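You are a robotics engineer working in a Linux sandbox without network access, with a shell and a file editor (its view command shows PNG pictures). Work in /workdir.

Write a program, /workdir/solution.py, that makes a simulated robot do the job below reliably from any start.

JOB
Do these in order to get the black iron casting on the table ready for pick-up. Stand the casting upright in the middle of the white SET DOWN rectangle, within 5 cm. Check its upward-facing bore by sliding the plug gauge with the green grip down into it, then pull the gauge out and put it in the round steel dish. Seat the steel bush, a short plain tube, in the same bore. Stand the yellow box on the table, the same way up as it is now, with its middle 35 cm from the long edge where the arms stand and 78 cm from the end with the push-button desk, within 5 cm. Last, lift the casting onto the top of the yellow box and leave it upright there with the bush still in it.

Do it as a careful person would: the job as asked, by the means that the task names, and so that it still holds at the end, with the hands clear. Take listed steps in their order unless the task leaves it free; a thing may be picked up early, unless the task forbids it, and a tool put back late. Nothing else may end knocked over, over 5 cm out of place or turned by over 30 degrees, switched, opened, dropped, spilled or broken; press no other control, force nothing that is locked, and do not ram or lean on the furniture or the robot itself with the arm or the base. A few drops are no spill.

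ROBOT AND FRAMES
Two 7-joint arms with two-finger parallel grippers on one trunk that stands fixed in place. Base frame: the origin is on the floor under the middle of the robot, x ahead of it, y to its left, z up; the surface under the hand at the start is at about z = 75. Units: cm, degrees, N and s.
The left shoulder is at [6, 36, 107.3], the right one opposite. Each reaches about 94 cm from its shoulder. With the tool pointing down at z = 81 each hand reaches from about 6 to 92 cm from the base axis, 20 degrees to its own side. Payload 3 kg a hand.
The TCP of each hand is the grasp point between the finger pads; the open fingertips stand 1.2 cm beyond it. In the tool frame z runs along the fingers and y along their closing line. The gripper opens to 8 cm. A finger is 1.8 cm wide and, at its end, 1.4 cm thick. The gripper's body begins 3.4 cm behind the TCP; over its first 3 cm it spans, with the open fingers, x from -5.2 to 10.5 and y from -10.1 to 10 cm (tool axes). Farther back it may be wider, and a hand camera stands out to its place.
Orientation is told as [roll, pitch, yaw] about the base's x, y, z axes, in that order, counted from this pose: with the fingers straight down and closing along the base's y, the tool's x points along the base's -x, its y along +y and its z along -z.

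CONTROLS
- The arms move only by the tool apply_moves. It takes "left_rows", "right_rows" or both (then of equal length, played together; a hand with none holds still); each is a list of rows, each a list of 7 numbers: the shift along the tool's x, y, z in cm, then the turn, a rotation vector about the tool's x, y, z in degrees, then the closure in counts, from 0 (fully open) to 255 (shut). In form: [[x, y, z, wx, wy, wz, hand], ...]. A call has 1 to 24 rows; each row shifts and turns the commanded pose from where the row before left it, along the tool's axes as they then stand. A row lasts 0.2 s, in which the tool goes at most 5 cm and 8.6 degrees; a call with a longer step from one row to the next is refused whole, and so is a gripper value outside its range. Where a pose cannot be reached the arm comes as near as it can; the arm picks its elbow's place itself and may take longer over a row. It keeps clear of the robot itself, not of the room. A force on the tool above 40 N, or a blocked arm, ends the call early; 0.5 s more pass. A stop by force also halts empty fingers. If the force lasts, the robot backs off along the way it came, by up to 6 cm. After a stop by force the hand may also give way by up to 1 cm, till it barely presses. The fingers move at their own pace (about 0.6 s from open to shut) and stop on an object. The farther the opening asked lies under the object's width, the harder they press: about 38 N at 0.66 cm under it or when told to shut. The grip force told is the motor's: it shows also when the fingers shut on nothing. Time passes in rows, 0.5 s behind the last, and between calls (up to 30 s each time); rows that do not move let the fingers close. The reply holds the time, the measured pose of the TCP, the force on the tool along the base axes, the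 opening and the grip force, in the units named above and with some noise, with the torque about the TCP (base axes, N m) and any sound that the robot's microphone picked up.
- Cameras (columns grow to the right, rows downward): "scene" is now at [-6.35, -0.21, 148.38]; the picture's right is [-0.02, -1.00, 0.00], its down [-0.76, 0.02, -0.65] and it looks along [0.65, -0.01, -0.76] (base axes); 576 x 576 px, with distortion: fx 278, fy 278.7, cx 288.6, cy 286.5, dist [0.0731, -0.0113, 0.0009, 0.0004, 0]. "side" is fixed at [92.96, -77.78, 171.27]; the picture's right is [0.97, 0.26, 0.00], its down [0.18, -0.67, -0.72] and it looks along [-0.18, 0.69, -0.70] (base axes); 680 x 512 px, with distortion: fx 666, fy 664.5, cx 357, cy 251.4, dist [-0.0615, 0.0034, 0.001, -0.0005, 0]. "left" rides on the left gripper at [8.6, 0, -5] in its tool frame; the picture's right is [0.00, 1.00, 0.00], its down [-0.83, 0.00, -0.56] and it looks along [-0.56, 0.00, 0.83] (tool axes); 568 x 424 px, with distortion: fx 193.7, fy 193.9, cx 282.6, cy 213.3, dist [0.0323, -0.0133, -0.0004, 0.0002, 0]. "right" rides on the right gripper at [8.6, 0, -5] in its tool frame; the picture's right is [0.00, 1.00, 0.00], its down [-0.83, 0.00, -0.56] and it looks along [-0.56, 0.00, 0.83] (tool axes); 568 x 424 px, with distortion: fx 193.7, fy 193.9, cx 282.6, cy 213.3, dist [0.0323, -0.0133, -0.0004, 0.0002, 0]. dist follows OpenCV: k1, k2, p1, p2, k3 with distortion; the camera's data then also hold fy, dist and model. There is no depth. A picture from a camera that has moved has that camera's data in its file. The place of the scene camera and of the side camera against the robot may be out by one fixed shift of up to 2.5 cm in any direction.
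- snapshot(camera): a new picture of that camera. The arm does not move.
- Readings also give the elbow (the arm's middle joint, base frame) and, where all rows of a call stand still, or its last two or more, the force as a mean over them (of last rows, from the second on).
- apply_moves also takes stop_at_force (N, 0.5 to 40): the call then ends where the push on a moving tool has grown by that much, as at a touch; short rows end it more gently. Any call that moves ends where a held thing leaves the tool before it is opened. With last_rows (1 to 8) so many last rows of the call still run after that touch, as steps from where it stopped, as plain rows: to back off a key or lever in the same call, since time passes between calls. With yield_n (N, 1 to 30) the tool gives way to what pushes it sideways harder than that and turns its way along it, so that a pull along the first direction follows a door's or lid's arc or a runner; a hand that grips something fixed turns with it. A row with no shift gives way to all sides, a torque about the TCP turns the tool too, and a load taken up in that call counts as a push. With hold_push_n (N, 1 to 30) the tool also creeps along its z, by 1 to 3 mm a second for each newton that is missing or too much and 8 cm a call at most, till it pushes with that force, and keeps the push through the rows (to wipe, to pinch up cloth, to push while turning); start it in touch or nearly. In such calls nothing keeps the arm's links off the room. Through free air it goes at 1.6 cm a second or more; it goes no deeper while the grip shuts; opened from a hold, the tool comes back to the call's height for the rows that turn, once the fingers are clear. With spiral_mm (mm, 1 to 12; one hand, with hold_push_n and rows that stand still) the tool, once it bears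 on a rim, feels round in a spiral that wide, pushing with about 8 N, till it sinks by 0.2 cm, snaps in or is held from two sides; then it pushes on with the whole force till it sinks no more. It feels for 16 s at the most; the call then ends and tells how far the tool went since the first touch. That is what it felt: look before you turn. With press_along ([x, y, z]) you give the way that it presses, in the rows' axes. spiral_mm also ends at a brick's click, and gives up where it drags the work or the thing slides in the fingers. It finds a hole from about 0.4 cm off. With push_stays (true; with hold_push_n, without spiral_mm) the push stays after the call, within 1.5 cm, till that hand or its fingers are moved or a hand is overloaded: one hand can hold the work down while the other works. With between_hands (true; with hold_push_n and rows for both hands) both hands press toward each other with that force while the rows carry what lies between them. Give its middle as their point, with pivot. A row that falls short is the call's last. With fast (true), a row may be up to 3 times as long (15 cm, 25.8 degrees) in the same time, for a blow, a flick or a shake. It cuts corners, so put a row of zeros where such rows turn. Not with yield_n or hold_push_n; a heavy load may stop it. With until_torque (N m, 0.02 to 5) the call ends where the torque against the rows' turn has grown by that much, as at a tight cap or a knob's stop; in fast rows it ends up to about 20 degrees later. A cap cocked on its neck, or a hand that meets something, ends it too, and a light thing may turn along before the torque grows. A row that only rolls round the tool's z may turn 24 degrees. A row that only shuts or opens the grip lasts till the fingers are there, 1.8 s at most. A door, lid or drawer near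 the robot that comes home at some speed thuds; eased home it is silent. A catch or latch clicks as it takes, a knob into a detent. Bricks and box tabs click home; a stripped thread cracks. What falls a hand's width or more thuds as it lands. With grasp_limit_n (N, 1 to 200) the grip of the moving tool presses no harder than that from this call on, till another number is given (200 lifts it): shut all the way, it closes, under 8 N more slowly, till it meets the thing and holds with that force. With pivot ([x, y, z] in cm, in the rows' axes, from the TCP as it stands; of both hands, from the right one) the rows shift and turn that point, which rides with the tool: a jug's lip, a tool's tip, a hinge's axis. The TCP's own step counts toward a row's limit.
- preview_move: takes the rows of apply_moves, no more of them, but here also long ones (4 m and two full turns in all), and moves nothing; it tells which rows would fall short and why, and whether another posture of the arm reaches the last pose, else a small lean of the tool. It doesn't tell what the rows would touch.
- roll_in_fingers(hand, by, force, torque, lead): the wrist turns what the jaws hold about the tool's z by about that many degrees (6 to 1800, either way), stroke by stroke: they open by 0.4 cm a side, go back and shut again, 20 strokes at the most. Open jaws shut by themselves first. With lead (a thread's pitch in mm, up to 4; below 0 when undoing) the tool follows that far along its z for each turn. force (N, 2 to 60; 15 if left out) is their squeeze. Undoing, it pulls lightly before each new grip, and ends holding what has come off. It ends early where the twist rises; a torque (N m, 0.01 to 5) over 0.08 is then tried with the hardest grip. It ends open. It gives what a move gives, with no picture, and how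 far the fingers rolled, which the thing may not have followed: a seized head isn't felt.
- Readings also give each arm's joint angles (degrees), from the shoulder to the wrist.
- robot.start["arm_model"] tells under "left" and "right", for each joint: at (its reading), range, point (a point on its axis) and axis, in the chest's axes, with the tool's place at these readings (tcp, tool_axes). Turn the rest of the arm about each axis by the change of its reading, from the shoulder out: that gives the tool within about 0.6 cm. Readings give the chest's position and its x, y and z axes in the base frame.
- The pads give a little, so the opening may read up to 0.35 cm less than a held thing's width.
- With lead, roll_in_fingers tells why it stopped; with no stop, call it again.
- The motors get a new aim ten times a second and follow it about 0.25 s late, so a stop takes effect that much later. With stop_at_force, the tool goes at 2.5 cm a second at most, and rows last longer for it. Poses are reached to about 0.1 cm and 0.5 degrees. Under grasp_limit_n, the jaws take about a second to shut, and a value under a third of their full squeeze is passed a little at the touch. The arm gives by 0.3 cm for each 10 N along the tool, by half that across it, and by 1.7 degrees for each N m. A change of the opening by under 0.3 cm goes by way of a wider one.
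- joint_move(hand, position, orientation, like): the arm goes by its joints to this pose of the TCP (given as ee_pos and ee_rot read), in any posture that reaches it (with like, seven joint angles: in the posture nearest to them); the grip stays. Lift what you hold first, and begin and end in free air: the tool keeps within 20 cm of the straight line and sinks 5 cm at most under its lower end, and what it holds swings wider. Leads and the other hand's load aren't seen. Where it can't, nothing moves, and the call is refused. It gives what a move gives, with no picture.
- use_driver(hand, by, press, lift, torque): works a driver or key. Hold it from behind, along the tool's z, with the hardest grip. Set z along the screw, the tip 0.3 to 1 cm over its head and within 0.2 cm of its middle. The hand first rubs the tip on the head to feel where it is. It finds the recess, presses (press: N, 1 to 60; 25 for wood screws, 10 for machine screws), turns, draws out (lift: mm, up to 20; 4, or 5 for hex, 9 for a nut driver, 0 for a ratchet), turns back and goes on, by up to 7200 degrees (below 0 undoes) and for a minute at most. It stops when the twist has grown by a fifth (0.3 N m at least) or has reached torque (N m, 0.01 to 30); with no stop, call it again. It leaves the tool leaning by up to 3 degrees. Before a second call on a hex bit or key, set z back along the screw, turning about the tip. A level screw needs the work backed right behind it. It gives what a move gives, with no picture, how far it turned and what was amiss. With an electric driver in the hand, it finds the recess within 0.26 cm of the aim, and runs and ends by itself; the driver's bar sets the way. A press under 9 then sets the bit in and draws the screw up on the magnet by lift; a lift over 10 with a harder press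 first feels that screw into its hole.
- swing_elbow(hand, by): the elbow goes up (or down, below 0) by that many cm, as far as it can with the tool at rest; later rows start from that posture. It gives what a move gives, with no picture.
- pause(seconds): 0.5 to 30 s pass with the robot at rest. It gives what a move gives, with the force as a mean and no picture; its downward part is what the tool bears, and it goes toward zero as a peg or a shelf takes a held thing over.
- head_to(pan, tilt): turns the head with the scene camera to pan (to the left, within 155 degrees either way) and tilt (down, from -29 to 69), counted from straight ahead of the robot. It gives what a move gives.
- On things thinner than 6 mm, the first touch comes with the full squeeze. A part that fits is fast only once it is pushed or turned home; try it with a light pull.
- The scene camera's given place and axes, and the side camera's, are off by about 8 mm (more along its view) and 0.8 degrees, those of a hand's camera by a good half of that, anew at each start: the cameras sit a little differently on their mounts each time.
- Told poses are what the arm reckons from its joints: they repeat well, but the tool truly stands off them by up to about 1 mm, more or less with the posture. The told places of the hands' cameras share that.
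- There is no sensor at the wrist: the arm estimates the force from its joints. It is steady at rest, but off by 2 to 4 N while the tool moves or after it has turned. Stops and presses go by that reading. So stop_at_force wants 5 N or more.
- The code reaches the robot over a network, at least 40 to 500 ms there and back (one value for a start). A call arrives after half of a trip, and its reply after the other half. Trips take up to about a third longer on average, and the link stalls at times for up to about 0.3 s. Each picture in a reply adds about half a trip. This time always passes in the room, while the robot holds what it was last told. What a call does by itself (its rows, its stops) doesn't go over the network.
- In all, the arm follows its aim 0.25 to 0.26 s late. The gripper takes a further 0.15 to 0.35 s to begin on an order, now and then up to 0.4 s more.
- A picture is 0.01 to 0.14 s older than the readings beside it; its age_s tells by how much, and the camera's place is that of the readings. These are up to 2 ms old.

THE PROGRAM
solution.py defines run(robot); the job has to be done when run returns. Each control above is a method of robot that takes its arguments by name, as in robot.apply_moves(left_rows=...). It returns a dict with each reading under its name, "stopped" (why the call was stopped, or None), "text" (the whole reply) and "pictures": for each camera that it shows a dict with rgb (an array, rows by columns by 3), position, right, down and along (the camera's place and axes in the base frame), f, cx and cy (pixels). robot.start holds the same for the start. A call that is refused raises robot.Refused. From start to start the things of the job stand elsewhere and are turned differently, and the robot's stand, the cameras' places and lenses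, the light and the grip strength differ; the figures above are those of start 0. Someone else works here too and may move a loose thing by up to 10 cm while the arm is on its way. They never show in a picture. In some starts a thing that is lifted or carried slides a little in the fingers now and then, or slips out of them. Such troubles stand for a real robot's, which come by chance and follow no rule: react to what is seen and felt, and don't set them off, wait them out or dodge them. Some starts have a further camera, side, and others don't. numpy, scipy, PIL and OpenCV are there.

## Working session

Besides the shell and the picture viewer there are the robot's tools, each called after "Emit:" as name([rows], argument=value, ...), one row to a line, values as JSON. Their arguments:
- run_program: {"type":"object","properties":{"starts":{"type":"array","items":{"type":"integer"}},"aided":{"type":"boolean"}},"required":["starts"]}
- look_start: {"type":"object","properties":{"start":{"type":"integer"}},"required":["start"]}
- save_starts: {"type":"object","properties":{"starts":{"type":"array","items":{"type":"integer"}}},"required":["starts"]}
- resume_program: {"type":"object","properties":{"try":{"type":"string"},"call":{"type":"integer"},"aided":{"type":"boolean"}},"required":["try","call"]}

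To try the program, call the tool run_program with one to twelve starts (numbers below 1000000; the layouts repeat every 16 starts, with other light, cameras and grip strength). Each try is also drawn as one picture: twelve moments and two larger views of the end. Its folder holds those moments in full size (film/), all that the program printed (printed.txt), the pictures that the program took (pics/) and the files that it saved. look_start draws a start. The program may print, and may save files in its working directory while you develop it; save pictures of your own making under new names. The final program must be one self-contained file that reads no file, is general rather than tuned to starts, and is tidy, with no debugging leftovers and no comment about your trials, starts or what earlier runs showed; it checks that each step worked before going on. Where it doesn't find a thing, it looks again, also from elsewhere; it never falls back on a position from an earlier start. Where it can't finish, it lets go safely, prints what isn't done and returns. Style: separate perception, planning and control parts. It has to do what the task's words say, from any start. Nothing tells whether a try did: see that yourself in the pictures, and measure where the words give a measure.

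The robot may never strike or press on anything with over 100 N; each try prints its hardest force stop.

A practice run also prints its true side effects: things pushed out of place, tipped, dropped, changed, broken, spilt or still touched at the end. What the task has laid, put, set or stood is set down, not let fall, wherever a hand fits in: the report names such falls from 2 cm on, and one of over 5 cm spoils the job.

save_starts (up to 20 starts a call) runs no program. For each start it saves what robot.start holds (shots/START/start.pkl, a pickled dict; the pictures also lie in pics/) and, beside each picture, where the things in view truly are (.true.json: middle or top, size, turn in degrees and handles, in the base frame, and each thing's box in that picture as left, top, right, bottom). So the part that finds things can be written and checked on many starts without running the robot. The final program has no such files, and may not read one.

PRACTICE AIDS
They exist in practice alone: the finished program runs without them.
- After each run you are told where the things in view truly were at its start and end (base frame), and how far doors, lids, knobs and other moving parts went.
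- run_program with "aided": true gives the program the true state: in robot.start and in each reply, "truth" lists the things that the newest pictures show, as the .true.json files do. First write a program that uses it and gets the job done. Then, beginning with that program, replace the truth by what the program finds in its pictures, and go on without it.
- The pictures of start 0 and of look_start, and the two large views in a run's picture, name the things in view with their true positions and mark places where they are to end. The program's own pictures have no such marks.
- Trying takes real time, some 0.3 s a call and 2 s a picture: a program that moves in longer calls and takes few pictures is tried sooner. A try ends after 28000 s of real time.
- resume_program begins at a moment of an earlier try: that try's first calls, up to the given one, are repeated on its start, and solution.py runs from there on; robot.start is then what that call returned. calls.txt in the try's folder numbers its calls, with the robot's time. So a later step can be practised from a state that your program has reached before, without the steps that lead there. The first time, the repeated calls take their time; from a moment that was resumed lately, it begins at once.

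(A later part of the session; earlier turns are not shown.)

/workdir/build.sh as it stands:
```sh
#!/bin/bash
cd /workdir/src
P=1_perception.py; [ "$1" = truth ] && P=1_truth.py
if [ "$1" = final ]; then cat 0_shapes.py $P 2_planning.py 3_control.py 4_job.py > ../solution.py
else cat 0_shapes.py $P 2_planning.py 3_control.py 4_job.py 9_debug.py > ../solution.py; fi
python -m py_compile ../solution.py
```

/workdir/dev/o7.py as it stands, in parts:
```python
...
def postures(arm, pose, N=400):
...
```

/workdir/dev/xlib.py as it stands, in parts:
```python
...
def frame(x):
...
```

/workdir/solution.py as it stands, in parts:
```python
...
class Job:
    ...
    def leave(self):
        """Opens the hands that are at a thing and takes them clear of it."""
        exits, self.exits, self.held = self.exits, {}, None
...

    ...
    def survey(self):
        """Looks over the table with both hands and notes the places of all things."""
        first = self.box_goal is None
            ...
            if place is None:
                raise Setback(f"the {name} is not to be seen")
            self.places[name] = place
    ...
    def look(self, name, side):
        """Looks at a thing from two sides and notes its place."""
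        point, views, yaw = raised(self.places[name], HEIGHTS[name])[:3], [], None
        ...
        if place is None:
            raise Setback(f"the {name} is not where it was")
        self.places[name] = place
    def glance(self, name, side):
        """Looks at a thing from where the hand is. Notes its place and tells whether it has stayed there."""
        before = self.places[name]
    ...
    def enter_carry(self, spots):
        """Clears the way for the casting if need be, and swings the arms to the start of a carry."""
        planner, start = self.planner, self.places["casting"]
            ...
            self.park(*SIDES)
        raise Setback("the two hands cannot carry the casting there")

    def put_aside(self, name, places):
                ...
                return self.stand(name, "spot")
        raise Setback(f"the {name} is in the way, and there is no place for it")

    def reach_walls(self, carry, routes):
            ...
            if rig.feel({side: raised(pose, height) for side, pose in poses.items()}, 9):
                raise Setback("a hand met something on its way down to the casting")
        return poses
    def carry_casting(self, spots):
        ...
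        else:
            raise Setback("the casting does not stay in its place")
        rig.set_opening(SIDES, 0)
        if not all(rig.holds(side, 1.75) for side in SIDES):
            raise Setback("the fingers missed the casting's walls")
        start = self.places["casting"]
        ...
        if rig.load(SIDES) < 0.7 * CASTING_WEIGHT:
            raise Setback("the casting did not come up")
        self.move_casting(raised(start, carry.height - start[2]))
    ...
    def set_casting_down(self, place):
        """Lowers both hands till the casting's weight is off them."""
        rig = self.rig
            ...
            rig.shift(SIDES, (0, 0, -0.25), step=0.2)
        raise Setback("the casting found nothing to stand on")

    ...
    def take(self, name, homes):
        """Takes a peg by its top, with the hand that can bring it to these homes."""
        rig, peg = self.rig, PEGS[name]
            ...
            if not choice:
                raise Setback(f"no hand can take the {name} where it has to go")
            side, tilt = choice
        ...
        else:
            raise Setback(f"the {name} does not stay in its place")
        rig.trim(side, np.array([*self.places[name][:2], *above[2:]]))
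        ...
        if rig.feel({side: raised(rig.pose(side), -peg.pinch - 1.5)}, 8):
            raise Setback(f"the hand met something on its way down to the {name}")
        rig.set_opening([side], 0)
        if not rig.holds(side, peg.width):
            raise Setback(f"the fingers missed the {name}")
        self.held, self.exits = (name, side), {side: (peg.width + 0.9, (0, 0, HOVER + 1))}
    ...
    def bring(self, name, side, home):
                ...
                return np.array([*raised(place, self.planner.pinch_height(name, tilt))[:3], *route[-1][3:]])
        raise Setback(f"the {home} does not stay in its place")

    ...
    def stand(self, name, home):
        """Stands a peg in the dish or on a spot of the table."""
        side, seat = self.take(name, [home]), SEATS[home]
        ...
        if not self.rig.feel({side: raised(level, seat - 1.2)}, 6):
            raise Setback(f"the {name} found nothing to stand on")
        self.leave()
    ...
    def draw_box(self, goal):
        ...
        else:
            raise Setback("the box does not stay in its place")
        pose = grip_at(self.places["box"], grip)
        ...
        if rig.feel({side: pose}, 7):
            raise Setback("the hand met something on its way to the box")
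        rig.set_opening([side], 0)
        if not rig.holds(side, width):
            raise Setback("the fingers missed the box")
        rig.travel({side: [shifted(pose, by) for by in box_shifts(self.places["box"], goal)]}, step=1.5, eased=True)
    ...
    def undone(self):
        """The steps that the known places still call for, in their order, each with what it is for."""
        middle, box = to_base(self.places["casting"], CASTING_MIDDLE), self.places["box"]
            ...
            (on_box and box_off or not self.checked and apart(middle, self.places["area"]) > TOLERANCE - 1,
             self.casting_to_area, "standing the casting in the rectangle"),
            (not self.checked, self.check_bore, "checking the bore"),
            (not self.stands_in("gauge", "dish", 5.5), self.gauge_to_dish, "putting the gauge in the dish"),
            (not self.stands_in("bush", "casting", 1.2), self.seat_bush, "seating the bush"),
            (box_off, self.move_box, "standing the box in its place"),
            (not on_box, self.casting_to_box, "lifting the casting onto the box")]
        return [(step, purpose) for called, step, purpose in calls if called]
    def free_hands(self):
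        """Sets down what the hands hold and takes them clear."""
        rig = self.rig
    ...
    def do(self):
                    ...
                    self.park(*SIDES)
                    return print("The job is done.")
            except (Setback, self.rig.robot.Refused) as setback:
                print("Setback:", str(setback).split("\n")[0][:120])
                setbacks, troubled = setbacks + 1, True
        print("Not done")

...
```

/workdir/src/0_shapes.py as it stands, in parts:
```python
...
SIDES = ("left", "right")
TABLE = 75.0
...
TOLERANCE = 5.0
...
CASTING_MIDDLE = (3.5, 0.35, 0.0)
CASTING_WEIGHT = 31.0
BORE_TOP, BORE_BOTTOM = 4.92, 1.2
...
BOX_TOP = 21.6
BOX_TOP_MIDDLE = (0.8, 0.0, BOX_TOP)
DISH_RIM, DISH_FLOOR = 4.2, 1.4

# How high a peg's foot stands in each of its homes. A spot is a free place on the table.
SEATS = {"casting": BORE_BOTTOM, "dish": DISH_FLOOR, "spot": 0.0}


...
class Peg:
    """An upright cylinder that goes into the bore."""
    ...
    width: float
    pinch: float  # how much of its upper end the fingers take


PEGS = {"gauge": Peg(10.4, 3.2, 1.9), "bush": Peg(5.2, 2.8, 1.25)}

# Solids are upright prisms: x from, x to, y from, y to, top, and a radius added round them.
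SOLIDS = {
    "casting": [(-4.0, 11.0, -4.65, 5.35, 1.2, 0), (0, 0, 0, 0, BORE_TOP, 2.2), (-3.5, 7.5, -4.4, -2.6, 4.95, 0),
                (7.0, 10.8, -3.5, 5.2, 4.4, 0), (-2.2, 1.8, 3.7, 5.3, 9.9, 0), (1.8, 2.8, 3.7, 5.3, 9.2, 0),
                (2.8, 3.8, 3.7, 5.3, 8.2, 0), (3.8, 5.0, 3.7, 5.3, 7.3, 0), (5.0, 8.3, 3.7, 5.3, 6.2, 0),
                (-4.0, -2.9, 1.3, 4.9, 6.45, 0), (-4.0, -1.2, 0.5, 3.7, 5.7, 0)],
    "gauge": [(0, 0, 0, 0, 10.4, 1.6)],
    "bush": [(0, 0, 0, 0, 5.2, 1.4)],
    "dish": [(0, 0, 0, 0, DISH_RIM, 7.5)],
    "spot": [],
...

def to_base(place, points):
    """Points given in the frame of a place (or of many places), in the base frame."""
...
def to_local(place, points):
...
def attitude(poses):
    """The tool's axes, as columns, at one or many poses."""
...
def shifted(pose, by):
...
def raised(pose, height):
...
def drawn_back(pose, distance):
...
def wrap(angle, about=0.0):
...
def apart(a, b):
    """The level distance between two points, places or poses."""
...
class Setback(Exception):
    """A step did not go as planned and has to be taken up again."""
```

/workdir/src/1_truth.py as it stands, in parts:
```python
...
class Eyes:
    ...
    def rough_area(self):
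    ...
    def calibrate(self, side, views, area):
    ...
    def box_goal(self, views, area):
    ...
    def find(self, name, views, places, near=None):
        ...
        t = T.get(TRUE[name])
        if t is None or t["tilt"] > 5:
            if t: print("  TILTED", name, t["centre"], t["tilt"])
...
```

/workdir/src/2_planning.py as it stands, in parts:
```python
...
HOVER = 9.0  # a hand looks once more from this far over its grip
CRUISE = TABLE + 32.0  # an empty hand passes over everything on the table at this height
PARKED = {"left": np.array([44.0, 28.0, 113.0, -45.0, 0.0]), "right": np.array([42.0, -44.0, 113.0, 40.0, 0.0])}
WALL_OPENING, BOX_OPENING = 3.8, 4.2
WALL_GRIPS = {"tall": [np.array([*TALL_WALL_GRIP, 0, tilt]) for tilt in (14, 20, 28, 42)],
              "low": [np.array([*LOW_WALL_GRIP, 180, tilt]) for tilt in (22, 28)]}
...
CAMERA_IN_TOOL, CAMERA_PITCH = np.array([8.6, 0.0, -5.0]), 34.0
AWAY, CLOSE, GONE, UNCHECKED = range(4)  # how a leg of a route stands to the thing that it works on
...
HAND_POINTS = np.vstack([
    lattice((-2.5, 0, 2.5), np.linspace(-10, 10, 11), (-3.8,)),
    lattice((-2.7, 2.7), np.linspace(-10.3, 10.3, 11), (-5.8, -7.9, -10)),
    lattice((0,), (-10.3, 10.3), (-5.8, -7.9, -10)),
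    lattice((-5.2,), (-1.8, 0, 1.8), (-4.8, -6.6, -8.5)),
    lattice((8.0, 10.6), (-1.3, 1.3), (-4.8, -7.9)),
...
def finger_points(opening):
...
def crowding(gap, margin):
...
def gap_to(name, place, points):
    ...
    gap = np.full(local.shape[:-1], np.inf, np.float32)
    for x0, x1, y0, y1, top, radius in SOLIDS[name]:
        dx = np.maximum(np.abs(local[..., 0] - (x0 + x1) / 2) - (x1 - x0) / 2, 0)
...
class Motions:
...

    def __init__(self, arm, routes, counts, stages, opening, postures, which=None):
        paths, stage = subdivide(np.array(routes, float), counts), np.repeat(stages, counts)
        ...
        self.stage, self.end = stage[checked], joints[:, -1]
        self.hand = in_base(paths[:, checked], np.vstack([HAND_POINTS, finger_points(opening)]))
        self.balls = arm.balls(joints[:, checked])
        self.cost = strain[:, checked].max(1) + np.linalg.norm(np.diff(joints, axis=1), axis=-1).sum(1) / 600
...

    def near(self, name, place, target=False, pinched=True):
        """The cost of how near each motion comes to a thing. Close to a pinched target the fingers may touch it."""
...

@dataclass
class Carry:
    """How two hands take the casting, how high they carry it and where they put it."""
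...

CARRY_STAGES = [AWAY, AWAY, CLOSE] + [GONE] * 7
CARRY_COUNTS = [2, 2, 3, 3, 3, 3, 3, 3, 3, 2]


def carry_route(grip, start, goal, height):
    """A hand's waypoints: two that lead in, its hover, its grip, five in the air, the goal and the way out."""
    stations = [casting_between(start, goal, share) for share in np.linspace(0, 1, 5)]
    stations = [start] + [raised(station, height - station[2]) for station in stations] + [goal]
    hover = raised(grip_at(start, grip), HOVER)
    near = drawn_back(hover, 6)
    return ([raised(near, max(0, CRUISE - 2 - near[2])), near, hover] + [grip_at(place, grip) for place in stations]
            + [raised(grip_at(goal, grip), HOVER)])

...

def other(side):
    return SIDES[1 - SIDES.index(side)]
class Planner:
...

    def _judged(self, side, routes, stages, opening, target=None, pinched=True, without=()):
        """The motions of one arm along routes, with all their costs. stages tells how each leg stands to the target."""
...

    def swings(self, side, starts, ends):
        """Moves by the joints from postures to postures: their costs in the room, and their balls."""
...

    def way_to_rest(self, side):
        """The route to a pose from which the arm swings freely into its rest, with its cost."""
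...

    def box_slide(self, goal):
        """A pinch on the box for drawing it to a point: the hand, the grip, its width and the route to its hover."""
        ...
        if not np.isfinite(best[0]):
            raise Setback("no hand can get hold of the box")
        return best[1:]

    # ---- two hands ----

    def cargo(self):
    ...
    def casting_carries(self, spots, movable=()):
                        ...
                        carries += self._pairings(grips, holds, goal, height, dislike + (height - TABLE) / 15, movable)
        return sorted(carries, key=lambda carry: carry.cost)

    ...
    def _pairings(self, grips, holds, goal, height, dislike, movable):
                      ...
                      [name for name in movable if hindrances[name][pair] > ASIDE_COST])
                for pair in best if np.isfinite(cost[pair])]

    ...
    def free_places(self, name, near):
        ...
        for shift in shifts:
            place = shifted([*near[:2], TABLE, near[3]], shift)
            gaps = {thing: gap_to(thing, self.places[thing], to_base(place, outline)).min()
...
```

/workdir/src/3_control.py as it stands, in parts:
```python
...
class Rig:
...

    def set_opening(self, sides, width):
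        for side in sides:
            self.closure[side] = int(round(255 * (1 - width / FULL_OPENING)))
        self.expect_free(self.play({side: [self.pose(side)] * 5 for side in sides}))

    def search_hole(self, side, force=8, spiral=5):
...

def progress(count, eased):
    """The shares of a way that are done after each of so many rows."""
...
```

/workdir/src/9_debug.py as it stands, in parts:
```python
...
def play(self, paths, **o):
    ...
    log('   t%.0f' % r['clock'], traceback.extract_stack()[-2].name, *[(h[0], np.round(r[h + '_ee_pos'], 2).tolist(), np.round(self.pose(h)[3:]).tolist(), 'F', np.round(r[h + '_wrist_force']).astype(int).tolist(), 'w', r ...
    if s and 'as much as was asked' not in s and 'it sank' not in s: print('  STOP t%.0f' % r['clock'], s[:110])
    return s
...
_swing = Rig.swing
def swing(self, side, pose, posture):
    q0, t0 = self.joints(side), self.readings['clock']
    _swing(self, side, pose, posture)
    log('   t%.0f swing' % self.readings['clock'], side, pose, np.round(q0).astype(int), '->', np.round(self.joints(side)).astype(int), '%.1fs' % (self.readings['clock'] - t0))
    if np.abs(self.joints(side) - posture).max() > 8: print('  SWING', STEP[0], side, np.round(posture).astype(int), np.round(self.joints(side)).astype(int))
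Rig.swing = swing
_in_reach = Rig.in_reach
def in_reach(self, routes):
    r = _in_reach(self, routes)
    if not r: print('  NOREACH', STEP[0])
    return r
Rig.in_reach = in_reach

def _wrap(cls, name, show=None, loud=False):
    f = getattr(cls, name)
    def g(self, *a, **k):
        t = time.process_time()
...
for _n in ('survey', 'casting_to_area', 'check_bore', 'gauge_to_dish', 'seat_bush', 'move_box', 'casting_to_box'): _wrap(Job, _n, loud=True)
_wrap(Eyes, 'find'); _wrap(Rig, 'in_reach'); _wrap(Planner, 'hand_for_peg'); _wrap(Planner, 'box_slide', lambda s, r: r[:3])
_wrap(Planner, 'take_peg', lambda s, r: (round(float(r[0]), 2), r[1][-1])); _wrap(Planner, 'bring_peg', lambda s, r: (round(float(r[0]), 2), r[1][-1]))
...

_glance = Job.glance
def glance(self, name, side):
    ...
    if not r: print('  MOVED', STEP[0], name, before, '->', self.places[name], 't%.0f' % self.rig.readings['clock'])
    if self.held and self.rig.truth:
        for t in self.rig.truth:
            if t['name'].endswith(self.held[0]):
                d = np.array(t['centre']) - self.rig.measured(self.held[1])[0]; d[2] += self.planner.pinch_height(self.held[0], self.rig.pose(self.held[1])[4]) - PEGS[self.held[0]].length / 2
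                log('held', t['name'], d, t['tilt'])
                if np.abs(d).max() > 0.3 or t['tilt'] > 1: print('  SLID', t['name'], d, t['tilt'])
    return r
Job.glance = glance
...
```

View /workdir/runs/022_start10/film.png

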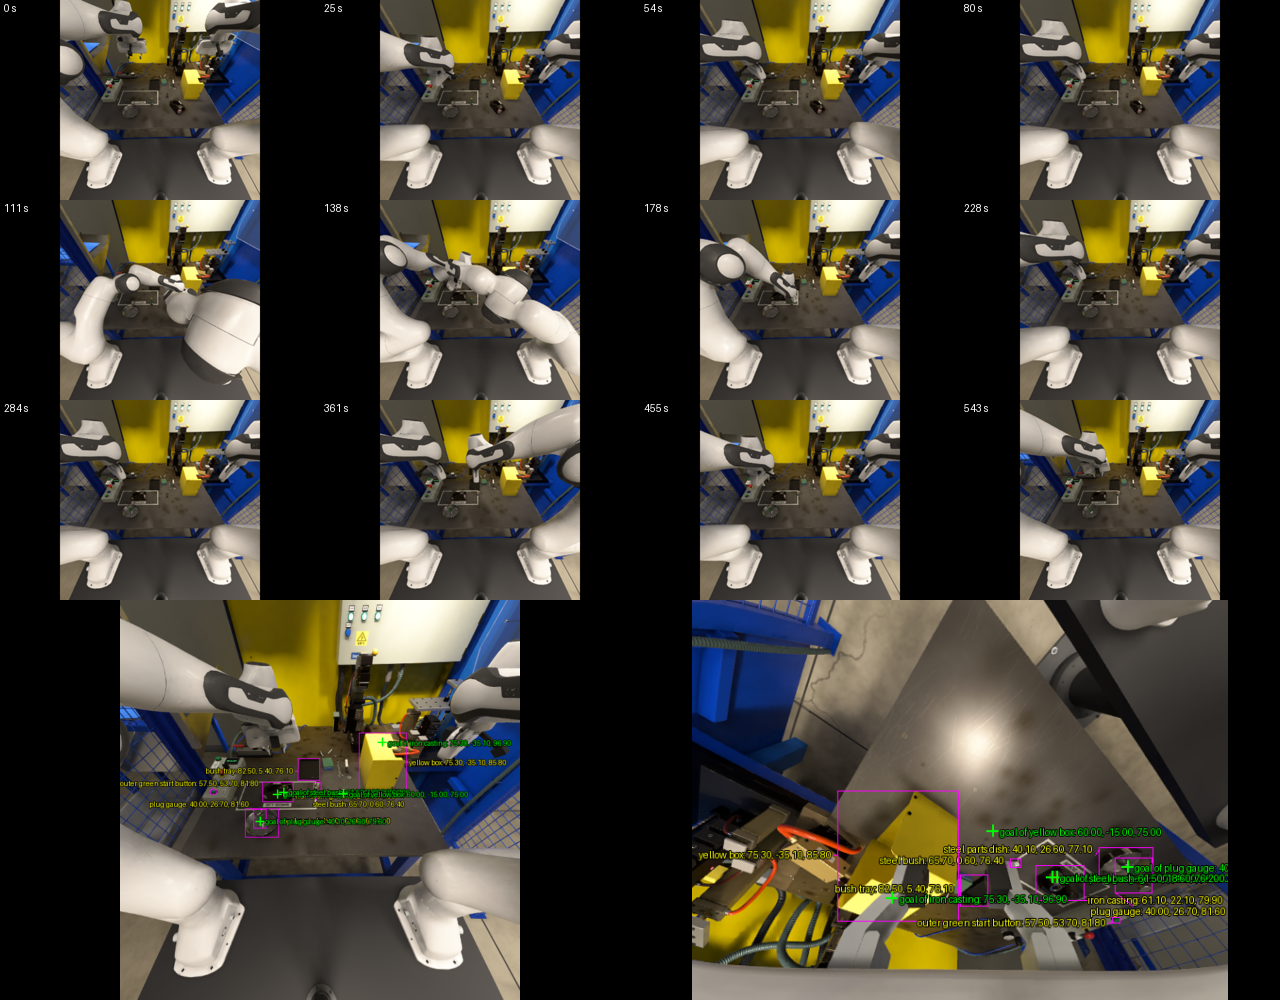

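```bash
cd /workdir; python - <<'EOF'
p='src/0_shapes.py'; s=open(p).read()
s=s.replace('''# How high a peg's foot stands in each of its homes. A spot is a free place on the table.
SEATS = {"casting": BORE_BOTTOM, "dish": DISH_FLOOR, "spot": 0.0}
''','''# How high a peg's foot stands in each of its homes, and how high it comes in. A spot is a free place on the table.
SEATS = {"casting": BORE_BOTTOM, "dish": DISH_FLOOR, "spot": 0.0}
ENTRIES = {"casting": BORE_TOP + 2.6, "dish": DISH_RIM + 2.0, "spot": 3.0}
''')
s=s.replace('''    pinch: float  # how much of its upper end the fingers take


PEGS = {"gauge": Peg(10.4, 3.2, 1.9), "bush": Peg(5.2, 2.8, 1.25)}
''','''    pinch: float  # how much of its upper end the fingers take
    waist: float  # how far from its foot they take it when it lies
    waist_width: float


PEGS = {"gauge": Peg(10.4, 3.2, 2.2, 5.8, 1.8), "bush": Peg(5.2, 2.8, 2.7, 3.9, 2.8)}
''')
s=s.replace('''    "dish": [(0, 0, 0, 0, DISH_RIM''','''    "lying gauge": [(-4.2, 4.2, 0, 0, 3.2, 1.6)],
    "lying bush": [(-1.8, 1.8, 0, 0, 2.8, 1.4)],
    "dish": [(0, 0, 0, 0, DISH_RIM''')
s=s.replace('''def to_base(place, points):''','''def lying(place):
    """A lying peg's place is under its middle, heads toward its foot and has its tilt as a fifth number."""
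    return len(place) > 4


def to_base(place, points):''')
open(p,'w').write(s)

p='src/1_truth.py'; s=open(p).read()
s=s.replace('''        if t is None or t["tilt"] > 5:''','''        if t and name in PEGS and t["tilt"] > 85 and t["centre"][2] < TABLE + 1.8:
            print("  LYING", t)
            return np.array([*t["centre"][:2], TABLE, lying_heading(t), 90])
        if t is None or t["tilt"] > 5:''')
s+='''

def lying_heading(t):
    return t["yaw"]
'''
open(p,'w').write(s)

p='src/2_planning.py'; s=open(p).read()
s=s.replace("in SOLIDS[name]:",'in SOLIDS["lying " + name if lying(place) else name]:')
s=s.replace('''    def __init__(self, arm, routes, counts, stages, opening, postures, which=None):''','''    def __init__(self, arm, routes, counts, stages, opening, postures, which=None, load=np.zeros((0, 3))):''')
s=s.replace('''np.vstack([HAND_POINTS, finger_points(opening)]))
        self.balls''','''np.vstack([HAND_POINTS, finger_points(opening), load]))
        self.loaded = len(load)
        self.balls''')
a=s.index('    def near(self, name'); b=s.index('@dataclass\nclass Carry')
s=s[:a]+'''    def near(self, name, place, target=False):
        """The cost of how near each motion comes to a thing.

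        Close to its target, the hand may touch it with its load, or with its fingers if it is empty.
        """
        live = self.stage <= (CLOSE if target else GONE)
        close = (self.stage[live] == CLOSE) & (target or name == "area")
        gap = gap_to(name, place, self.hand[:, live])
        gap[:, close, -self.loaded if self.loaded else len(HAND_POINTS):] = np.inf
        hand = crowding(gap.min(2, initial=np.inf), np.where(close, 0.15 if target else 0.8, 1.2)).max(1, initial=0)
        return hand[self.which] + self.links_near(name, place, live)


@dataclass
class Hold:
    """How a hand holds a peg, told for the peg upright."""
    name: str
    side: str
    tilt: float
    height: float  # of the TCP over the peg's foot
    width: float

    @classmethod
    def by_top(cls, name, side, tilt):
        peg, lean = PEGS[name], np.radians(abs(tilt))
        return cls(name, side, tilt, peg.length - peg.pinch + 1.2 * np.cos(lean) + 0.9 * np.sin(lean), peg.width)

    def foot(self):
        """The rim of the peg's foot, in the tool's frame."""
        rim = to_base([[0, 0, -self.height, turn] for turn in range(0, 360, 45)], (PEGS[self.name].width / 2, 0, 0))
        return rim @ attitude(np.array([0, 0, 0, 0, self.tilt]))

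    def way_out(self, pose):
        """The poses by which the opened hand leaves the standing peg."""
        back = drawn_back(pose, 5) if abs(self.tilt) > 40 else raised(pose, 5)
        return [back, raised(back, 6)]


@dataclass
class Way:
    """A planned route of one hand."""
    cost: float
    route: list
    index: int  # which of the offered endings it has
    posture: np.ndarray  # in which the arm ends


'''+s[b:]
a=s.index('    def _judged'); b=s.index('    def swings')
s=s[:a]+'''    def _judged(self, side, routes, stages, opening, target=None, hold=None, posture=None):
        """The motions of one arm along routes, with all their costs. stages tells how each leg stands to the target."""
        motions = Motions(self.arms[side], routes, steps_for(np.array(routes)), stages, opening,
                          self.rig.joints(side) if posture is None else posture,
                          load=hold.foot() if hold else np.zeros((0, 3)))
        motions.cost += meeting(motions.balls, self._standing(other(side)))[:, 0]
        for name, place in self.places.items():
            if not (hold and name == hold.name) and np.isfinite(motions.cost).any():
                motions.cost += motions.near(name, place, name == target)
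        return motions

    def _ways(self, side, ends, stages, opening, heights=None, start=None, **how):
        """The ways to some endings (dislike, list of poses), the best first.

        The hand crosses the table at no less than one of some heights (height, dislike). An empty hand keeps high.
        """
        here, posture = start or (self.rig.pose(side), None)
        options = [(index, dislike + extra, transit(here, end[0], height) + list(end[1:]))
                   for index, (dislike, end) in enumerate(ends)
                   for height, extra in heights or [(0, apart(here, end[0]) / 20), (CRUISE, 0.4)]]
        motions = self._judged(side, [route for _, _, route in options], [UNCHECKED, AWAY, AWAY] + stages, opening,
                               posture=posture, **how)
        return ranked(Way(cost + dislike, route, index, end)
                      for (index, dislike, route), cost, end in zip(options, motions.cost, motions.end))

    def ways_to(self, side, pose):
        return self._ways(side, [(0, [pose])], [], self.rig.opening(side))

'''+s[b:]
a=s.index('    def way_to_rest'); b=s.index('    def box_slide')
s=s[:a]+'''    def ways_to_rest(self, side):
        """The ways to poses from which the arm swings freely into its rest."""
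        here, arm = self.rig.pose(side), self.arms[side]
        ends = [np.array([*(here[:2] + share * (PARKED[side][:2] - here[:2])), max(here[2], CRUISE), here[3], tilt])
                for share in (0, 0.2, 0.5, 0.8) for tilt in (here[4], 0)] + [PARKED[side]]
        ways = self._ways(side, [(0, [end]) for end in ends], [], self.rig.opening(side),
                          [(0, 0.4), (min(here[2] + 6, CRUISE), 0.2), (CRUISE, 0)])
        if ways:
            costs, balls = self.swings(side, [way.posture for way in ways], arm.rest)
            for way, cost in zip(ways, costs + meeting(balls, self._standing(other(side)))[:, 0]):
                way.cost += cost
        return ranked(ways)

    def viewpoints(self, side, point, distance, unlike=None):
        """The ways to poses from which the hand's camera sees a point, if possible from a new direction."""
        ends = []
        for yaw, slant in itertools.product(range(0, 360, 30), (22, 36, 50)):
            sight = attitude(np.array([0, 0, 0, yaw, slant]))[:, 2]
            pose = self.arms[side].pose(np.asarray(point) - distance * sight, yaw, slant - CAMERA_PITCH + 8)
            sameness = 0 if unlike is None else max(0, 1 - abs(wrap(yaw - unlike)) / 80)
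            ends.append((slant / 40 + 3 * sameness, [shifted(pose, -attitude(pose) @ CAMERA_IN_TOOL)]))
        return self._ways(side, ends, [], self.rig.opening(side))

    def take_peg(self, hold):
        """The ways to a hover over a standing peg and down to its top."""
        point = raised(self.places[hold.name], hold.height)
        poses = [self.arms[hold.side].pose(point, yaw, hold.tilt) for yaw in range(0, 360, 15)]
        return self._ways(hold.side, [(0, [raised(pose, HOVER), pose]) for pose in poses], [CLOSE],
                          hold.width + PEG_PLAY, target=hold.name)

    def bring_peg(self, hold, home, start=None):
        """The ways of a held peg, as low as can be, to the entry of a home, down into it and of the hand away."""
        point = raised(self.places[home], SEATS[home] + hold.height)
        poses = [self.arms[hold.side].pose(point, yaw, hold.tilt) for yaw in range(0, 360, 15)]
        heights = [(TABLE + hold.height + foot, foot / 6) for foot in (ENTRIES[home], 12.5, BOX_TOP + 2.5)]
        ends = [(0, [raised(pose, ENTRIES[home] - SEATS[home]), pose, hold.way_out(pose)[0]]) for pose in poses]
        return self._ways(hold.side, ends, [CLOSE, CLOSE], hold.width + 0.9, heights, start, target=home, hold=hold)

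    def hold_for(self, name, homes):
        """The hold with which a standing peg is best taken and brought to each of its homes, or None."""
        least, best = np.inf, None
        for tilt, side in itertools.product((0, 12, -12, 24, -24, 36, -36), SIDES):
            hold = Hold.by_top(name, side, tilt)
            cost = abs(tilt) / 8
            if cost < least - 2:
                cost += cheapest(self.take_peg(hold))
            for home in homes:
                if cost < least:
                    cost += cheapest(self.bring_peg(hold, home))
            if cost < least:
                least, best = cost, hold
        return best

    def righting(self, name):
        """How a lying peg is stood up: the hold, the way down to it and the spot for it; or None."""
        peg, options = PEGS[name], []
        for side, end, (flip, tilt) in itertools.product(SIDES, (0, 180) if name == "bush" else (0,), LYING_GRIPS):
            place = self.places[name][:4] + (0, 0, 0, end)
            dip = 1.2 * np.cos(np.radians(tilt)) + 0.9 * abs(np.sin(np.radians(tilt)))
            pose = grip_at(place, np.array([peg.length / 2 - peg.waist, 0, dip + 0.35, flip, tilt]))
            pose = self.arms[side].pose(pose, pose[3], tilt)
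            hold = Hold(name, side, tilt + (90 if flip else -90), peg.waist, peg.waist_width)
            options += [(way, hold) for way in self._ways(side, [(0, [raised(pose, HOVER), pose])], [CLOSE],
                                                          peg.width + PEG_PLAY, target=name)[:1]]
        least, best = np.inf, None
        for (distance, spot), (way, hold) in itertools.product(self.free_places(name, self.places[name])[:10], options):
            self.places["spot"], cost = spot, way.cost + distance / 6
            if cost + 2 < least:
                cost += cheapest(self.bring_peg(hold, "spot", (way.route[-1], way.posture)))
                if cost < least:
                    least, best = cost, (hold, way, spot)
        return best

'''+s[b:]
a=s.index('    def box_slide'); b=s.index('    # ---- two hands ----')
s=s[:a]+'''    def box_slides(self, goal):
        """Pinches on the box for drawing it to a point, the best first: the way, the hand, the grip and its width."""
        place, options = self.places["box"], []
        pinches = [((-7.0, y, 18.8), tilt, 0.2, 0.0) for y in (-12.4, 12.4) for tilt in (20, 35, 50)]
        pinches += [((-5.2, 11.5, 21.3), tilt, 2.0, 1.5) for tilt in (-25, -12, 0, 15)]
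        grips = [(np.array([*point, flip, tilt if flip == 0 else -tilt]), width, dislike)
                 for point, tilt, width, dislike in pinches for flip in (0, 180)]
        for side, arm in self.arms.items():
            ends = []
            for grip, _, dislike in grips:
                pose = grip_at(place, grip)
                pose = arm.pose(pose, pose[3], pose[4])
                slid = [shifted(pose, shift) for shift in box_shifts(place, goal)]
                ends.append((dislike, [drawn_back(pose, HOVER), pose, *slid, drawn_back(slid[-1], HOVER)]))
            options += [(way, side, *grips[way.index][:2])
                        for way in self._ways(side, ends, [CLOSE, GONE, GONE, GONE], BOX_OPENING, target="box")]
        return sorted(options, key=lambda option: option[0].cost)

'''+s[b:]
s=s.replace('''def other(side):''','''def transit(here, goal, height):
    """Waypoints from pose to pose, at no less than a height on the way across."""
    return [here, raised(here, max(0, height - here[2])), raised(goal, max(0, height - goal[2])), goal]


def ranked(ways):
    return sorted((way for way in ways if np.isfinite(way.cost)), key=lambda way: way.cost)


def cheapest(ways):
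    return ways[0].cost if ways else np.inf


def other(side):''')
s=s.replace('''WALL_OPENING, BOX_OPENING = 3.8, 4.2
''','''WALL_OPENING, BOX_OPENING, PEG_PLAY = 3.8, 4.2, 2.4
LYING_GRIPS = ((0, 25), (0, 12), (180, -45), (180, -30))  # yaw from a lying peg's heading, and tilt
''')
s=s.replace('''        return sorted(carries, key=lambda carry: carry.cost)''','''        return ranked(carries)''')
s=s.replace('''                for pair in best if np.isfinite(cost[pair])]''','''                for pair in best]''')
s=s.replace('''CARRY_STAGES = [AWAY, AWAY, CLOSE] + [GONE] * 7
CARRY_COUNTS = [2, 2, 3, 3, 3, 3, 3, 3, 3, 2]''','''CARRY_STAGES = [AWAY, AWAY, CLOSE] + [GONE] * 8
CARRY_COUNTS = [2, 2, 3, 3, 3, 3, 3, 3, 3, 2, 1]''')
s=s.replace('''    hover = raised(grip_at(start, grip), HOVER)
    near = drawn_back(hover, 6)
''','''    hover, out = (raised(grip_at(place, grip), HOVER) for place in (start, goal))
    near = drawn_back(hover, 6)
''').replace('''            + [raised(grip_at(goal, grip), HOVER)])''','''            + [out, drawn_back(out, 8)])''').replace('the goal and the way out."""','the goal and two that lead out."""')
s=s.replace('''            place = shifted([*near[:2], TABLE, near[3]], shift)''','''            place = shifted([*near[:2], TABLE, near[3]], shift)''')
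open(p,'w').write(s)

p='src/3_control.py'; s=open(p).read()
s=s.replace('''    def set_opening(self, sides, width):
        for side in sides:
            self.closure[side] = int(round(255 * (1 - width / FULL_OPENING)))
        self.expect_free(self.play({side: [self.pose(side)] * 5 for side in sides}))
''','''    def set_opening(self, sides, width, rows=5, **options):
        for side in sides:
            self.closure[side] = int(round(255 * (1 - width / FULL_OPENING)))
        self.expect_free(self.play({side: [self.pose(side)] * rows for side in sides}, **options))

    def close_gently(self, sides):
        """Shuts the fingers slowly on something heavy, and lets the hands go to where it centres them."""
        for limit in (7, 200):
            self.set_opening(sides, 0, rows=8, grasp_limit_n=limit)
            centred = {}
            for side in sides:
                across = self.aim[side][1][:, 1]
                centred[side] = [shifted(self.pose(side), across * (across @ (self.measured(side)[0] - self.aim[side][0])))]
            self.travel(centred)
''')
a=s.index('    def in_reach'); b=s.index('def progress')
s=s[:a]+'''    def in_reach(self, routes):
        """Asks the robot whether its arms can follow these waypoints without meeting each other."""
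        routes = {side: np.array([self.pose(side), *route]) for side, route in routes.items()}
        counts = 1 + np.max([np.abs(np.diff(route[:, 3])) for route in routes.values()], 0).astype(int) // 100
        rows = {side + "_rows": self._rows(side, subdivide(route[None], counts)[0]) for side, route in routes.items()}
        return "fall short" not in self.robot.preview_move(**rows)["text"]


'''+s[b:]
open(p,'w').write(s)
EOF
cat > src/4_job.py <<'EOF'


# ======================================================================================================
# The job
# ======================================================================================================

# Poses for the survey: x and y from the middle of the rectangle, yaw and tilt.
SURVEY = {"left": [(-14, 3, 70, 0), (-14, 0, 0, -10), (-8, -2, -90, 0), (-5, -5, -165, 0)],
          "right": [(-14, -18, -45, 0), (-16, -22, 10, -5), (-10, -20, 90, 0), (-8, -15, 165, 0)]}
HEIGHTS = {"box": BOX_TOP, "casting": BORE_TOP, "dish": DISH_RIM, "gauge": 8.0, "bush": 5.2}
ATTEMPTS, SETBACKS = 4, 10


class Job:
    def __init__(self, robot):
        self.rig = Rig(robot)
        self.eyes = Eyes(self.rig)
        self.places = {}
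        self.planner = Planner(self.rig, self.places)
        self.box_goal = None
        self.surveyed = False  # whether the places are fresh from a survey
        self.checked = False  # whether the gauge has been down the bore
        self.held = None  # the hold on the peg that is in a hand
        self.fallen = set()  # the pegs that have slipped out and were not set down since
        self.lifted = None  # while the casting is in the air: the grips on it, where it stood and where it goes
        self.exits = {}  # for each hand that is at a thing: how wide it opens, and its way out from a pose

    # ---- getting about ----

    def confirmed(self, side, ways):
        """The best of some ways that the robot itself finds in reach, or None."""
        return next((way for way in ways[:8] if self.rig.in_reach({side: way.route[1:]})), None)

    def go(self, side, ways):
        way = self.confirmed(side, ways)
        if way:
            self.rig.travel({side: way.route})
        return way

    def park(self, *sides):
        rig, arms = self.rig, self.planner.arms
        for attempt in range(ATTEMPTS + 2):
            ways = {side: self.planner.ways_to_rest(side) for side in sides
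                    if np.abs(rig.joints(side) - arms[side].rest).max() > 10}
            if not ways:
                return
            for side in sorted(ways, key=lambda side: cheapest(ways[side])):
                if self.go(side, ways[side]) or (attempt and rig.pose(side)[2] > CRUISE - 6):
                    if rig.swing(side, PARKED[side], arms[side].rest):
                        break
            else:
                rig.play({side: [drawn_back(rig.pose(side), way) for way in (2, 4, 6)] for side in ways})
        raise Setback("an arm finds no way back to its rest")

    def leave(self):
        """Opens the hands that are at a thing and takes them clear of it."""
        exits, self.exits, self.held = self.exits, {}, None
        if exits:
            self.rig.set_opening(list(exits), max(opening for opening, _ in exits.values()), grasp_limit_n=200)
            self.rig.travel({side: way_out(self.rig.pose(side)) for side, (_, way_out) in exits.items()},
                            step=2.5, eased=True)

    # ---- looking ----

    def survey(self):
        """Looks over the table with both hands and notes the places of all things."""
        first = self.box_goal is None
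        if first:
            self.places["area"] = self.eyes.rough_area()
        views = []
        for side in SIDES[::-1]:
            self.park(other(side))
            arm, taken = self.planner.arms[side], []
            for dx, dy, yaw, tilt in SURVEY[side]:
                out = self.places["area"][:2] + (dx, dy) - arm.shoulder[:2]
                point = arm.shoulder[:2] + out * min(1, 68 / np.linalg.norm(out))
                if self.go(side, self.planner.ways_to(side, arm.pose([*point, CRUISE], yaw, tilt))):
                    taken.append(self.eyes.take(side))
            if first:
                self.places["area"] = self.eyes.calibrate(side, taken, self.places["area"])
            views += taken
        if first:
            self.box_goal = self.eyes.box_goal(views, self.places["area"])
        for name in HEIGHTS:
            place = self.eyes.find(name, views, self.places)
            if place is None:
                raise Setback(f"the {name} is not to be seen")
            self.places[name] = place
        self.surveyed = True

    def look(self, name, side):
        """Looks at a thing from two sides and notes its place."""
        point, views, yaw = raised(self.places[name], HEIGHTS[name])[:3], [], None
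        for _ in range(2):
            way = self.go(side, self.planner.viewpoints(side, point, 30 if name == "box" else 24, yaw))
            if way:
                views.append(self.eyes.take(side))
                yaw = way.route[-1][3]
        place = self.eyes.find(name, views, self.places, self.places[name])
        if place is None:
            raise Setback(f"the {name} is not where it was")
        self.places[name] = place

    def glance(self, name, side):
        """Looks at a thing from where the hand is. Notes its place and tells whether it has stayed there."""
        before = self.places[name]
        place = self.eyes.find(name, [self.eyes.take(side)], self.places, before)
        if place is None or lying(place) != lying(before):
            raise Setback(f"the {name} is not where it was")
        place[3] = wrap(place[3], before[3])
        self.places[name] = place
        is_round = name not in ("casting", "box") and not lying(place)
        return apart(place, before) < 1.0 and (is_round or abs(place[3] - before[3]) < (12 if lying(place) else 5))

    # ---- the casting ----

    def enter_carry(self, spots):
        """Clears the way for the casting if need be, and swings the arms to the start of a carry."""
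        planner, start = self.planner, self.places["casting"]
        self.park(*SIDES)
        movable = [name for name in (*PEGS, "box") if self.places[name][2] == TABLE == start[2] == spots[0][0][2]]
        carries = planner.casting_carries(spots, movable)
        if carries and carries[0].blockers:
            for name in carries[0].blockers:
                self.put_aside(name, planner.places_aside(name, carries[0]))
            self.park(*SIDES)
            carries = planner.casting_carries(spots)
        for carry in [carry for carry in carries if not carry.blockers][:10]:
            routes = {side: carry_route(grip, start, carry.goal, carry.height) for side, grip in carry.grips.items()}
            order = planner.entry_order(carry)
            if order and all(self.rig.swing(side, routes[side][0], carry.postures[side]) for side in order):
                if self.rig.in_reach(routes):
                    return carry, routes
            self.park(*SIDES)
        raise Setback("the two hands cannot carry the casting there")

    def put_aside(self, name, places):
        for place in places[:6]:
            if name == "box":
                return self.draw_box(place[:2])
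            self.places["spot"] = place
            if self.planner.hold_for(name, ["spot"]):
                return self.stand(name, "spot")
        raise Setback(f"the {name} is in the way, and there is no place for it")

    def reach_walls(self, carry, routes):
        """Brings the open hands down over the walls. Returns whether the casting has stayed in its place."""
        rig = self.rig
        rig.set_opening(SIDES, WALL_OPENING)
        rig.travel({side: route[:3] for side, route in routes.items()})
        self.exits = dict.fromkeys(SIDES, (WALL_OPENING, lambda pose: [drawn_back(pose, 8)]))
        for height in (HOVER - 4, 0):
            seen = {}
            for side in SIDES:
                if not self.glance("casting", side):
                    return False
                seen[side] = self.places["casting"]
            self.places["casting"] = (seen["left"] + seen["right"]) / 2
            poses = {side: grip_at(seen[side], carry.grips[side]) for side in SIDES}
            rig.travel({side: [np.array([*pose[:2], rig.pose(side)[2], *pose[3:]])] for side, pose in poses.items()})
            self.exits = dict.fromkeys(SIDES, (WALL_OPENING - 0.5, off_wall))
            if rig.feel({side: raised(pose, height) for side, pose in poses.items()}, 9):
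                raise Setback("a hand met something on its way down to the casting")
        return True

    def carry_casting(self, spots):
        rig = self.rig
        for _ in range(ATTEMPTS):
            carry, routes = self.enter_carry(spots)
            if self.reach_walls(carry, routes):
                break
            self.leave()
        else:
            raise Setback("the casting does not stay in its place")
        rig.close_gently(SIDES)
        if not all(rig.holds(side, 1.75) for side in SIDES):
            raise Setback("the fingers missed the casting's walls")
        start = self.places["casting"]
        grips = {side: np.array([*to_local(start, rig.pose(side)[:3]), rig.pose(side)[3] - start[3], grip[4]])
                 for side, grip in carry.grips.items()}
        self.lifted = grips, start, carry.goal
        self.move_casting(raised(start, 2), 0.6)
        if rig.load(SIDES) < 0.7 * CASTING_WEIGHT:
            raise Setback("the casting did not come up")
        self.move_casting(raised(start, carry.height - start[2]))
        self.move_casting(raised(carry.goal, carry.height - carry.goal[2]))
        self.move_casting(raised(carry.goal, 2.8))
        self.lower_casting(4.3)
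        self.note_casting(carry.goal)
        self.leave()
        self.park(*SIDES)

    def note_casting(self, place):
        for name in self.planner.cargo():
            self.places[name] = raised(place, BORE_BOTTOM)
        self.places["casting"] = place

    def move_casting(self, goal, step=2.4):
        rig, start, grips = self.rig, self.places["casting"], self.lifted[0]
        way = max(np.linalg.norm(goal[:3] - start[:3]) / step, abs(goal[3] - start[3]) / 6)
        stations = [casting_between(start, goal, share) for share in progress(int(np.ceil(1.5 * way + 0.01)), True)]
        stopped = rig.play({side: [grip_at(place, grips[side]) for place in stations] for side in SIDES})
        self.note_casting(min(stations[::-1], key=lambda place: sum(
            np.linalg.norm(grip_at(place, grips[side])[:3] - rig.pose(side)[:3]) for side in SIDES)))
        rig.expect_free(stopped)
        if not all(rig.holds(side, 1.75) for side in SIDES):
            raise Setback("a hand has lost its grip on the casting")

    def lower_casting(self, depth):
        """Lowers both hands till the casting's weight is off them."""
        rig = self.rig
        rig.feel({side: raised(rig.pose(side), -depth) for side in SIDES}, 8)
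        for _ in range(14):
            if rig.load(SIDES) < 8:
                self.lifted = None
                return
            rig.shift(SIDES, (0, 0, -0.25), step=0.2)
        raise Setback("the casting found nothing to stand on")

    def casting_to_area(self):
        middle = self.places["area"][:3]
        toward = self.planner.arms["right"].shoulder - middle
        toward = np.array([*toward[:2], 0]) / np.hypot(*toward[:2])
        self.carry_casting([(middle + off * toward, yaw + flip, off / 2 + abs(yaw - 90) / 100)
                            for off in (0, 2.5) for yaw in (60, 90, 120) for flip in (0, 180)])
        self.look("casting", "left")

    def casting_to_box(self):
        box = self.places["box"]
        along = to_base([0, 0, 0, box[3]], (0, 1, 0))
        along = along * np.sign(along @ (self.planner.arms["left"].shoulder - box[:3]))
        top = to_base(box, BOX_TOP_MIDDLE)
        self.carry_casting([(top + off * along, box[3] + 90 + turn + flip, off / 2 + abs(turn) / 30)
                            for off in (0, 2.5) for turn in (0, -30, 30, -60, 60, 90) for flip in (0, 180)])

    # ---- the gauge and the bush ----

    def reach_peg(self, hold, route):
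        """Brings the open hand down a route to a peg and shuts it. Returns whether the peg had stayed in its place."""
        rig, name, side, planned = self.rig, hold.name, hold.side, self.places[hold.name]
        opening, clear = PEGS[name].width + PEG_PLAY, 4.5 if lying(planned) else PEGS[name].pinch + 1.5
        rig.set_opening([side], opening)
        rig.travel({side: route[:-1]})
        grip = np.array([*to_local(planned, route[-1][:3]), route[-1][3] - planned[3], route[-1][4]])
        for height in (clear, 0):
            if not self.glance(name, side):
                self.leave()
                return False
            pose = grip_at(self.places[name] if lying(planned) else [*self.places[name][:3], planned[3]], grip)
            self.exits = {side: (opening, lambda pose: [raised(pose, HOVER)])}
            if height:
                rig.travel({side: [raised(pose, HOVER), raised(pose, height)]}, step=3)
        rig.travel({side: [raised(pose, clear)]})
        rig.trim(side, raised(pose, clear))
        if rig.feel({side: raised(rig.pose(side), -clear)}, 8):
            raise Setback(f"the hand met something on its way down to the {name}")
        rig.set_opening([side], 0)
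        if not rig.holds(side, hold.width):
            raise Setback(f"the fingers missed the {name}")
        self.held, self.exits = hold, {side: (PEGS[name].width + 0.9, hold.way_out)}
        self.fallen.add(name)
        rig.shift([side], (0, 0, 3 if planned[2] == TABLE else 5), step=0.9)
        return True

    def take(self, name, homes):
        """Takes a peg by its top, with the hand that can bring it to these homes."""
        for _ in range(ATTEMPTS):
            if self.held:
                return
            self.park(*SIDES)
            if lying(self.places[name]):
                self.set_upright(name)
                continue
            hold = self.planner.hold_for(name, homes)
            way = hold and self.confirmed(hold.side, self.planner.take_peg(hold))
            if not way:
                raise Setback(f"no hand can take the {name} where it has to go")
            self.reach_peg(hold, way.route)
        if not self.held:
            raise Setback(f"the {name} does not stay in its place")

    def set_upright(self, name):
        spot = self.places.get("spot")
        plan = self.planner.righting(name)
        if not plan:
            raise Setback(f"the {name} lies where no hand can pick it up")
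        hold, way, self.places["spot"] = plan
        if self.reach_peg(hold, way.route):
            self.stand(name, "spot")
        if spot is not None:
            self.places["spot"] = spot

    def bring(self, home):
        """Brings the held peg to the entry of a home. Returns the pose at which it will stand in there."""
        rig, hold = self.rig, self.held
        for _ in range(ATTEMPTS):
            way = self.confirmed(hold.side, self.planner.bring_peg(hold, home))
            if not way:
                raise Setback(f"the hand cannot bring the {hold.name} to the {home}")
            rig.travel({hold.side: way.route[:4]}, step=4, eased=True)
            if not rig.holds(hold.side, hold.width):
                raise Setback(f"the {hold.name} has slipped out")
            if home == "spot" or self.glance(home, hold.side):
                entry = np.array([*self.places[home][:2], *way.route[3][2:]])
                rig.travel({hold.side: [entry]})
                rig.trim(hold.side, entry, hold.height)
                return raised(entry, SEATS[home] - ENTRIES[home])
        raise Setback(f"the {home} does not stay in its place")

    def slide_into_bore(self):
        """Slides the held peg down the bore, as far as the fingers can go with it."""
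        rig, hold = self.rig, self.held
        seated = self.bring("casting")
        short = max(-0.6, PEGS[hold.name].pinch + BORE_TOP - BORE_BOTTOM - PEGS[hold.name].length + 0.15)
        rig.feel({hold.side: raised(rig.pose(hold.side), seated[2] + short - rig.pose(hold.side)[2])}, 6)
        if rig.measured(hold.side)[0][2] > seated[2] + max(short, 0) + 0.3:
            rig.search_hole(hold.side)
        point = rig.measured(hold.side)[0]
        if point[2] > seated[2] + 1.8 or apart(point, seated) > 1.0 or not rig.holds(hold.side, hold.width):
            raise Setback(f"the {hold.name} did not go down into the bore")

    def let_go(self, home):
        name, side = self.held.name, self.held.side
        self.leave()
        self.fallen.discard(name)
        self.places[name] = raised(self.places[home], SEATS[home])
        self.look(name, side)

    def stand(self, name, home):
        """Stands a peg in the dish or on a spot of the table."""
        self.take(name, [home])
        seated, side = self.bring(home), self.held.side
        if not self.rig.feel({side: raised(self.rig.pose(side), seated[2] - 1.2 - self.rig.pose(side)[2])}, 6):
            raise Setback(f"the {name} found nothing to stand on")
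        self.let_go(home)

    def check_bore(self):
        self.take("gauge", ["casting", "dish"])
        self.slide_into_bore()
        self.rig.shift([self.held.side], (0, 0, 5), step=0.9)
        self.checked = True

    def gauge_to_dish(self):
        self.stand("gauge", "dish")

    def seat_bush(self):
        self.take("bush", ["casting"])
        self.slide_into_bore()
        self.let_go("casting")

    # ---- the box ----

    def draw_box(self, goal):
        rig = self.rig
        self.park(*SIDES)
        self.look("box", "right")
        for _ in range(ATTEMPTS):
            self.park(*SIDES)
            slide = next((slide for slide in self.planner.box_slides(goal)[:8]
                          if self.confirmed(slide[1], slide[:1])), None)
            if not slide:
                raise Setback("no hand can get hold of the box")
            way, side, grip, width = slide
            rig.set_opening([side], BOX_OPENING)
            rig.travel({side: way.route[:4]})
            if self.glance("box", side):
                break
        else:
            raise Setback("the box does not stay in its place")
        pose = grip_at(self.places["box"], grip)
        pose[3] = wrap(pose[3], way.route[3][3])
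        rig.travel({side: [drawn_back(pose, HOVER), drawn_back(pose, 4.5)]}, step=3)
        self.exits = {side: (BOX_OPENING, lambda pose: [drawn_back(pose, HOVER)])}
        if rig.feel({side: pose}, 7):
            raise Setback("the hand met something on its way to the box")
        rig.set_opening([side], 0)
        if not rig.holds(side, width):
            raise Setback("the fingers missed the box")
        rig.travel({side: [shifted(pose, by) for by in box_shifts(self.places["box"], goal)]}, step=1.5, eased=True)
        self.places["box"][:2] = goal
        self.leave()
        self.park(*SIDES)
        self.look("box", "right")

    def move_box(self):
        self.draw_box(self.box_goal)

    # ---- the whole ----

    def stands_in(self, name, home, within):
        place, seat = self.places[name], raised(self.places[home], SEATS[home])
        return name not in self.fallen and apart(place, seat) < within and abs(place[2] - seat[2]) < 0.6

    def undone(self):
        """The steps that the known places still call for, in their order, each with what it is for."""
        middle, box = to_base(self.places["casting"], CASTING_MIDDLE), self.places["box"]
        on_box = middle[2] > TABLE + BOX_TOP / 2
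        box_off = apart(box, self.box_goal) > TOLERANCE - 1.5
        calls = [
            (on_box and box_off or not self.checked and apart(middle, self.places["area"]) > TOLERANCE - 1,
             self.casting_to_area, "standing the casting in the rectangle"),
            (not self.checked, self.check_bore, "checking the bore"),
            (not self.stands_in("gauge", "dish", 5.5), self.gauge_to_dish, "putting the gauge in the dish"),
            (not self.stands_in("bush", "casting", 1.2), self.seat_bush, "seating the bush"),
            (box_off, self.move_box, "standing the box in its place"),
            (not on_box, self.casting_to_box, "lifting the casting onto the box")]
        return [(step, purpose) for called, step, purpose in calls if called]

    def free_hands(self):
        """Sets down what the hands hold and takes them clear."""
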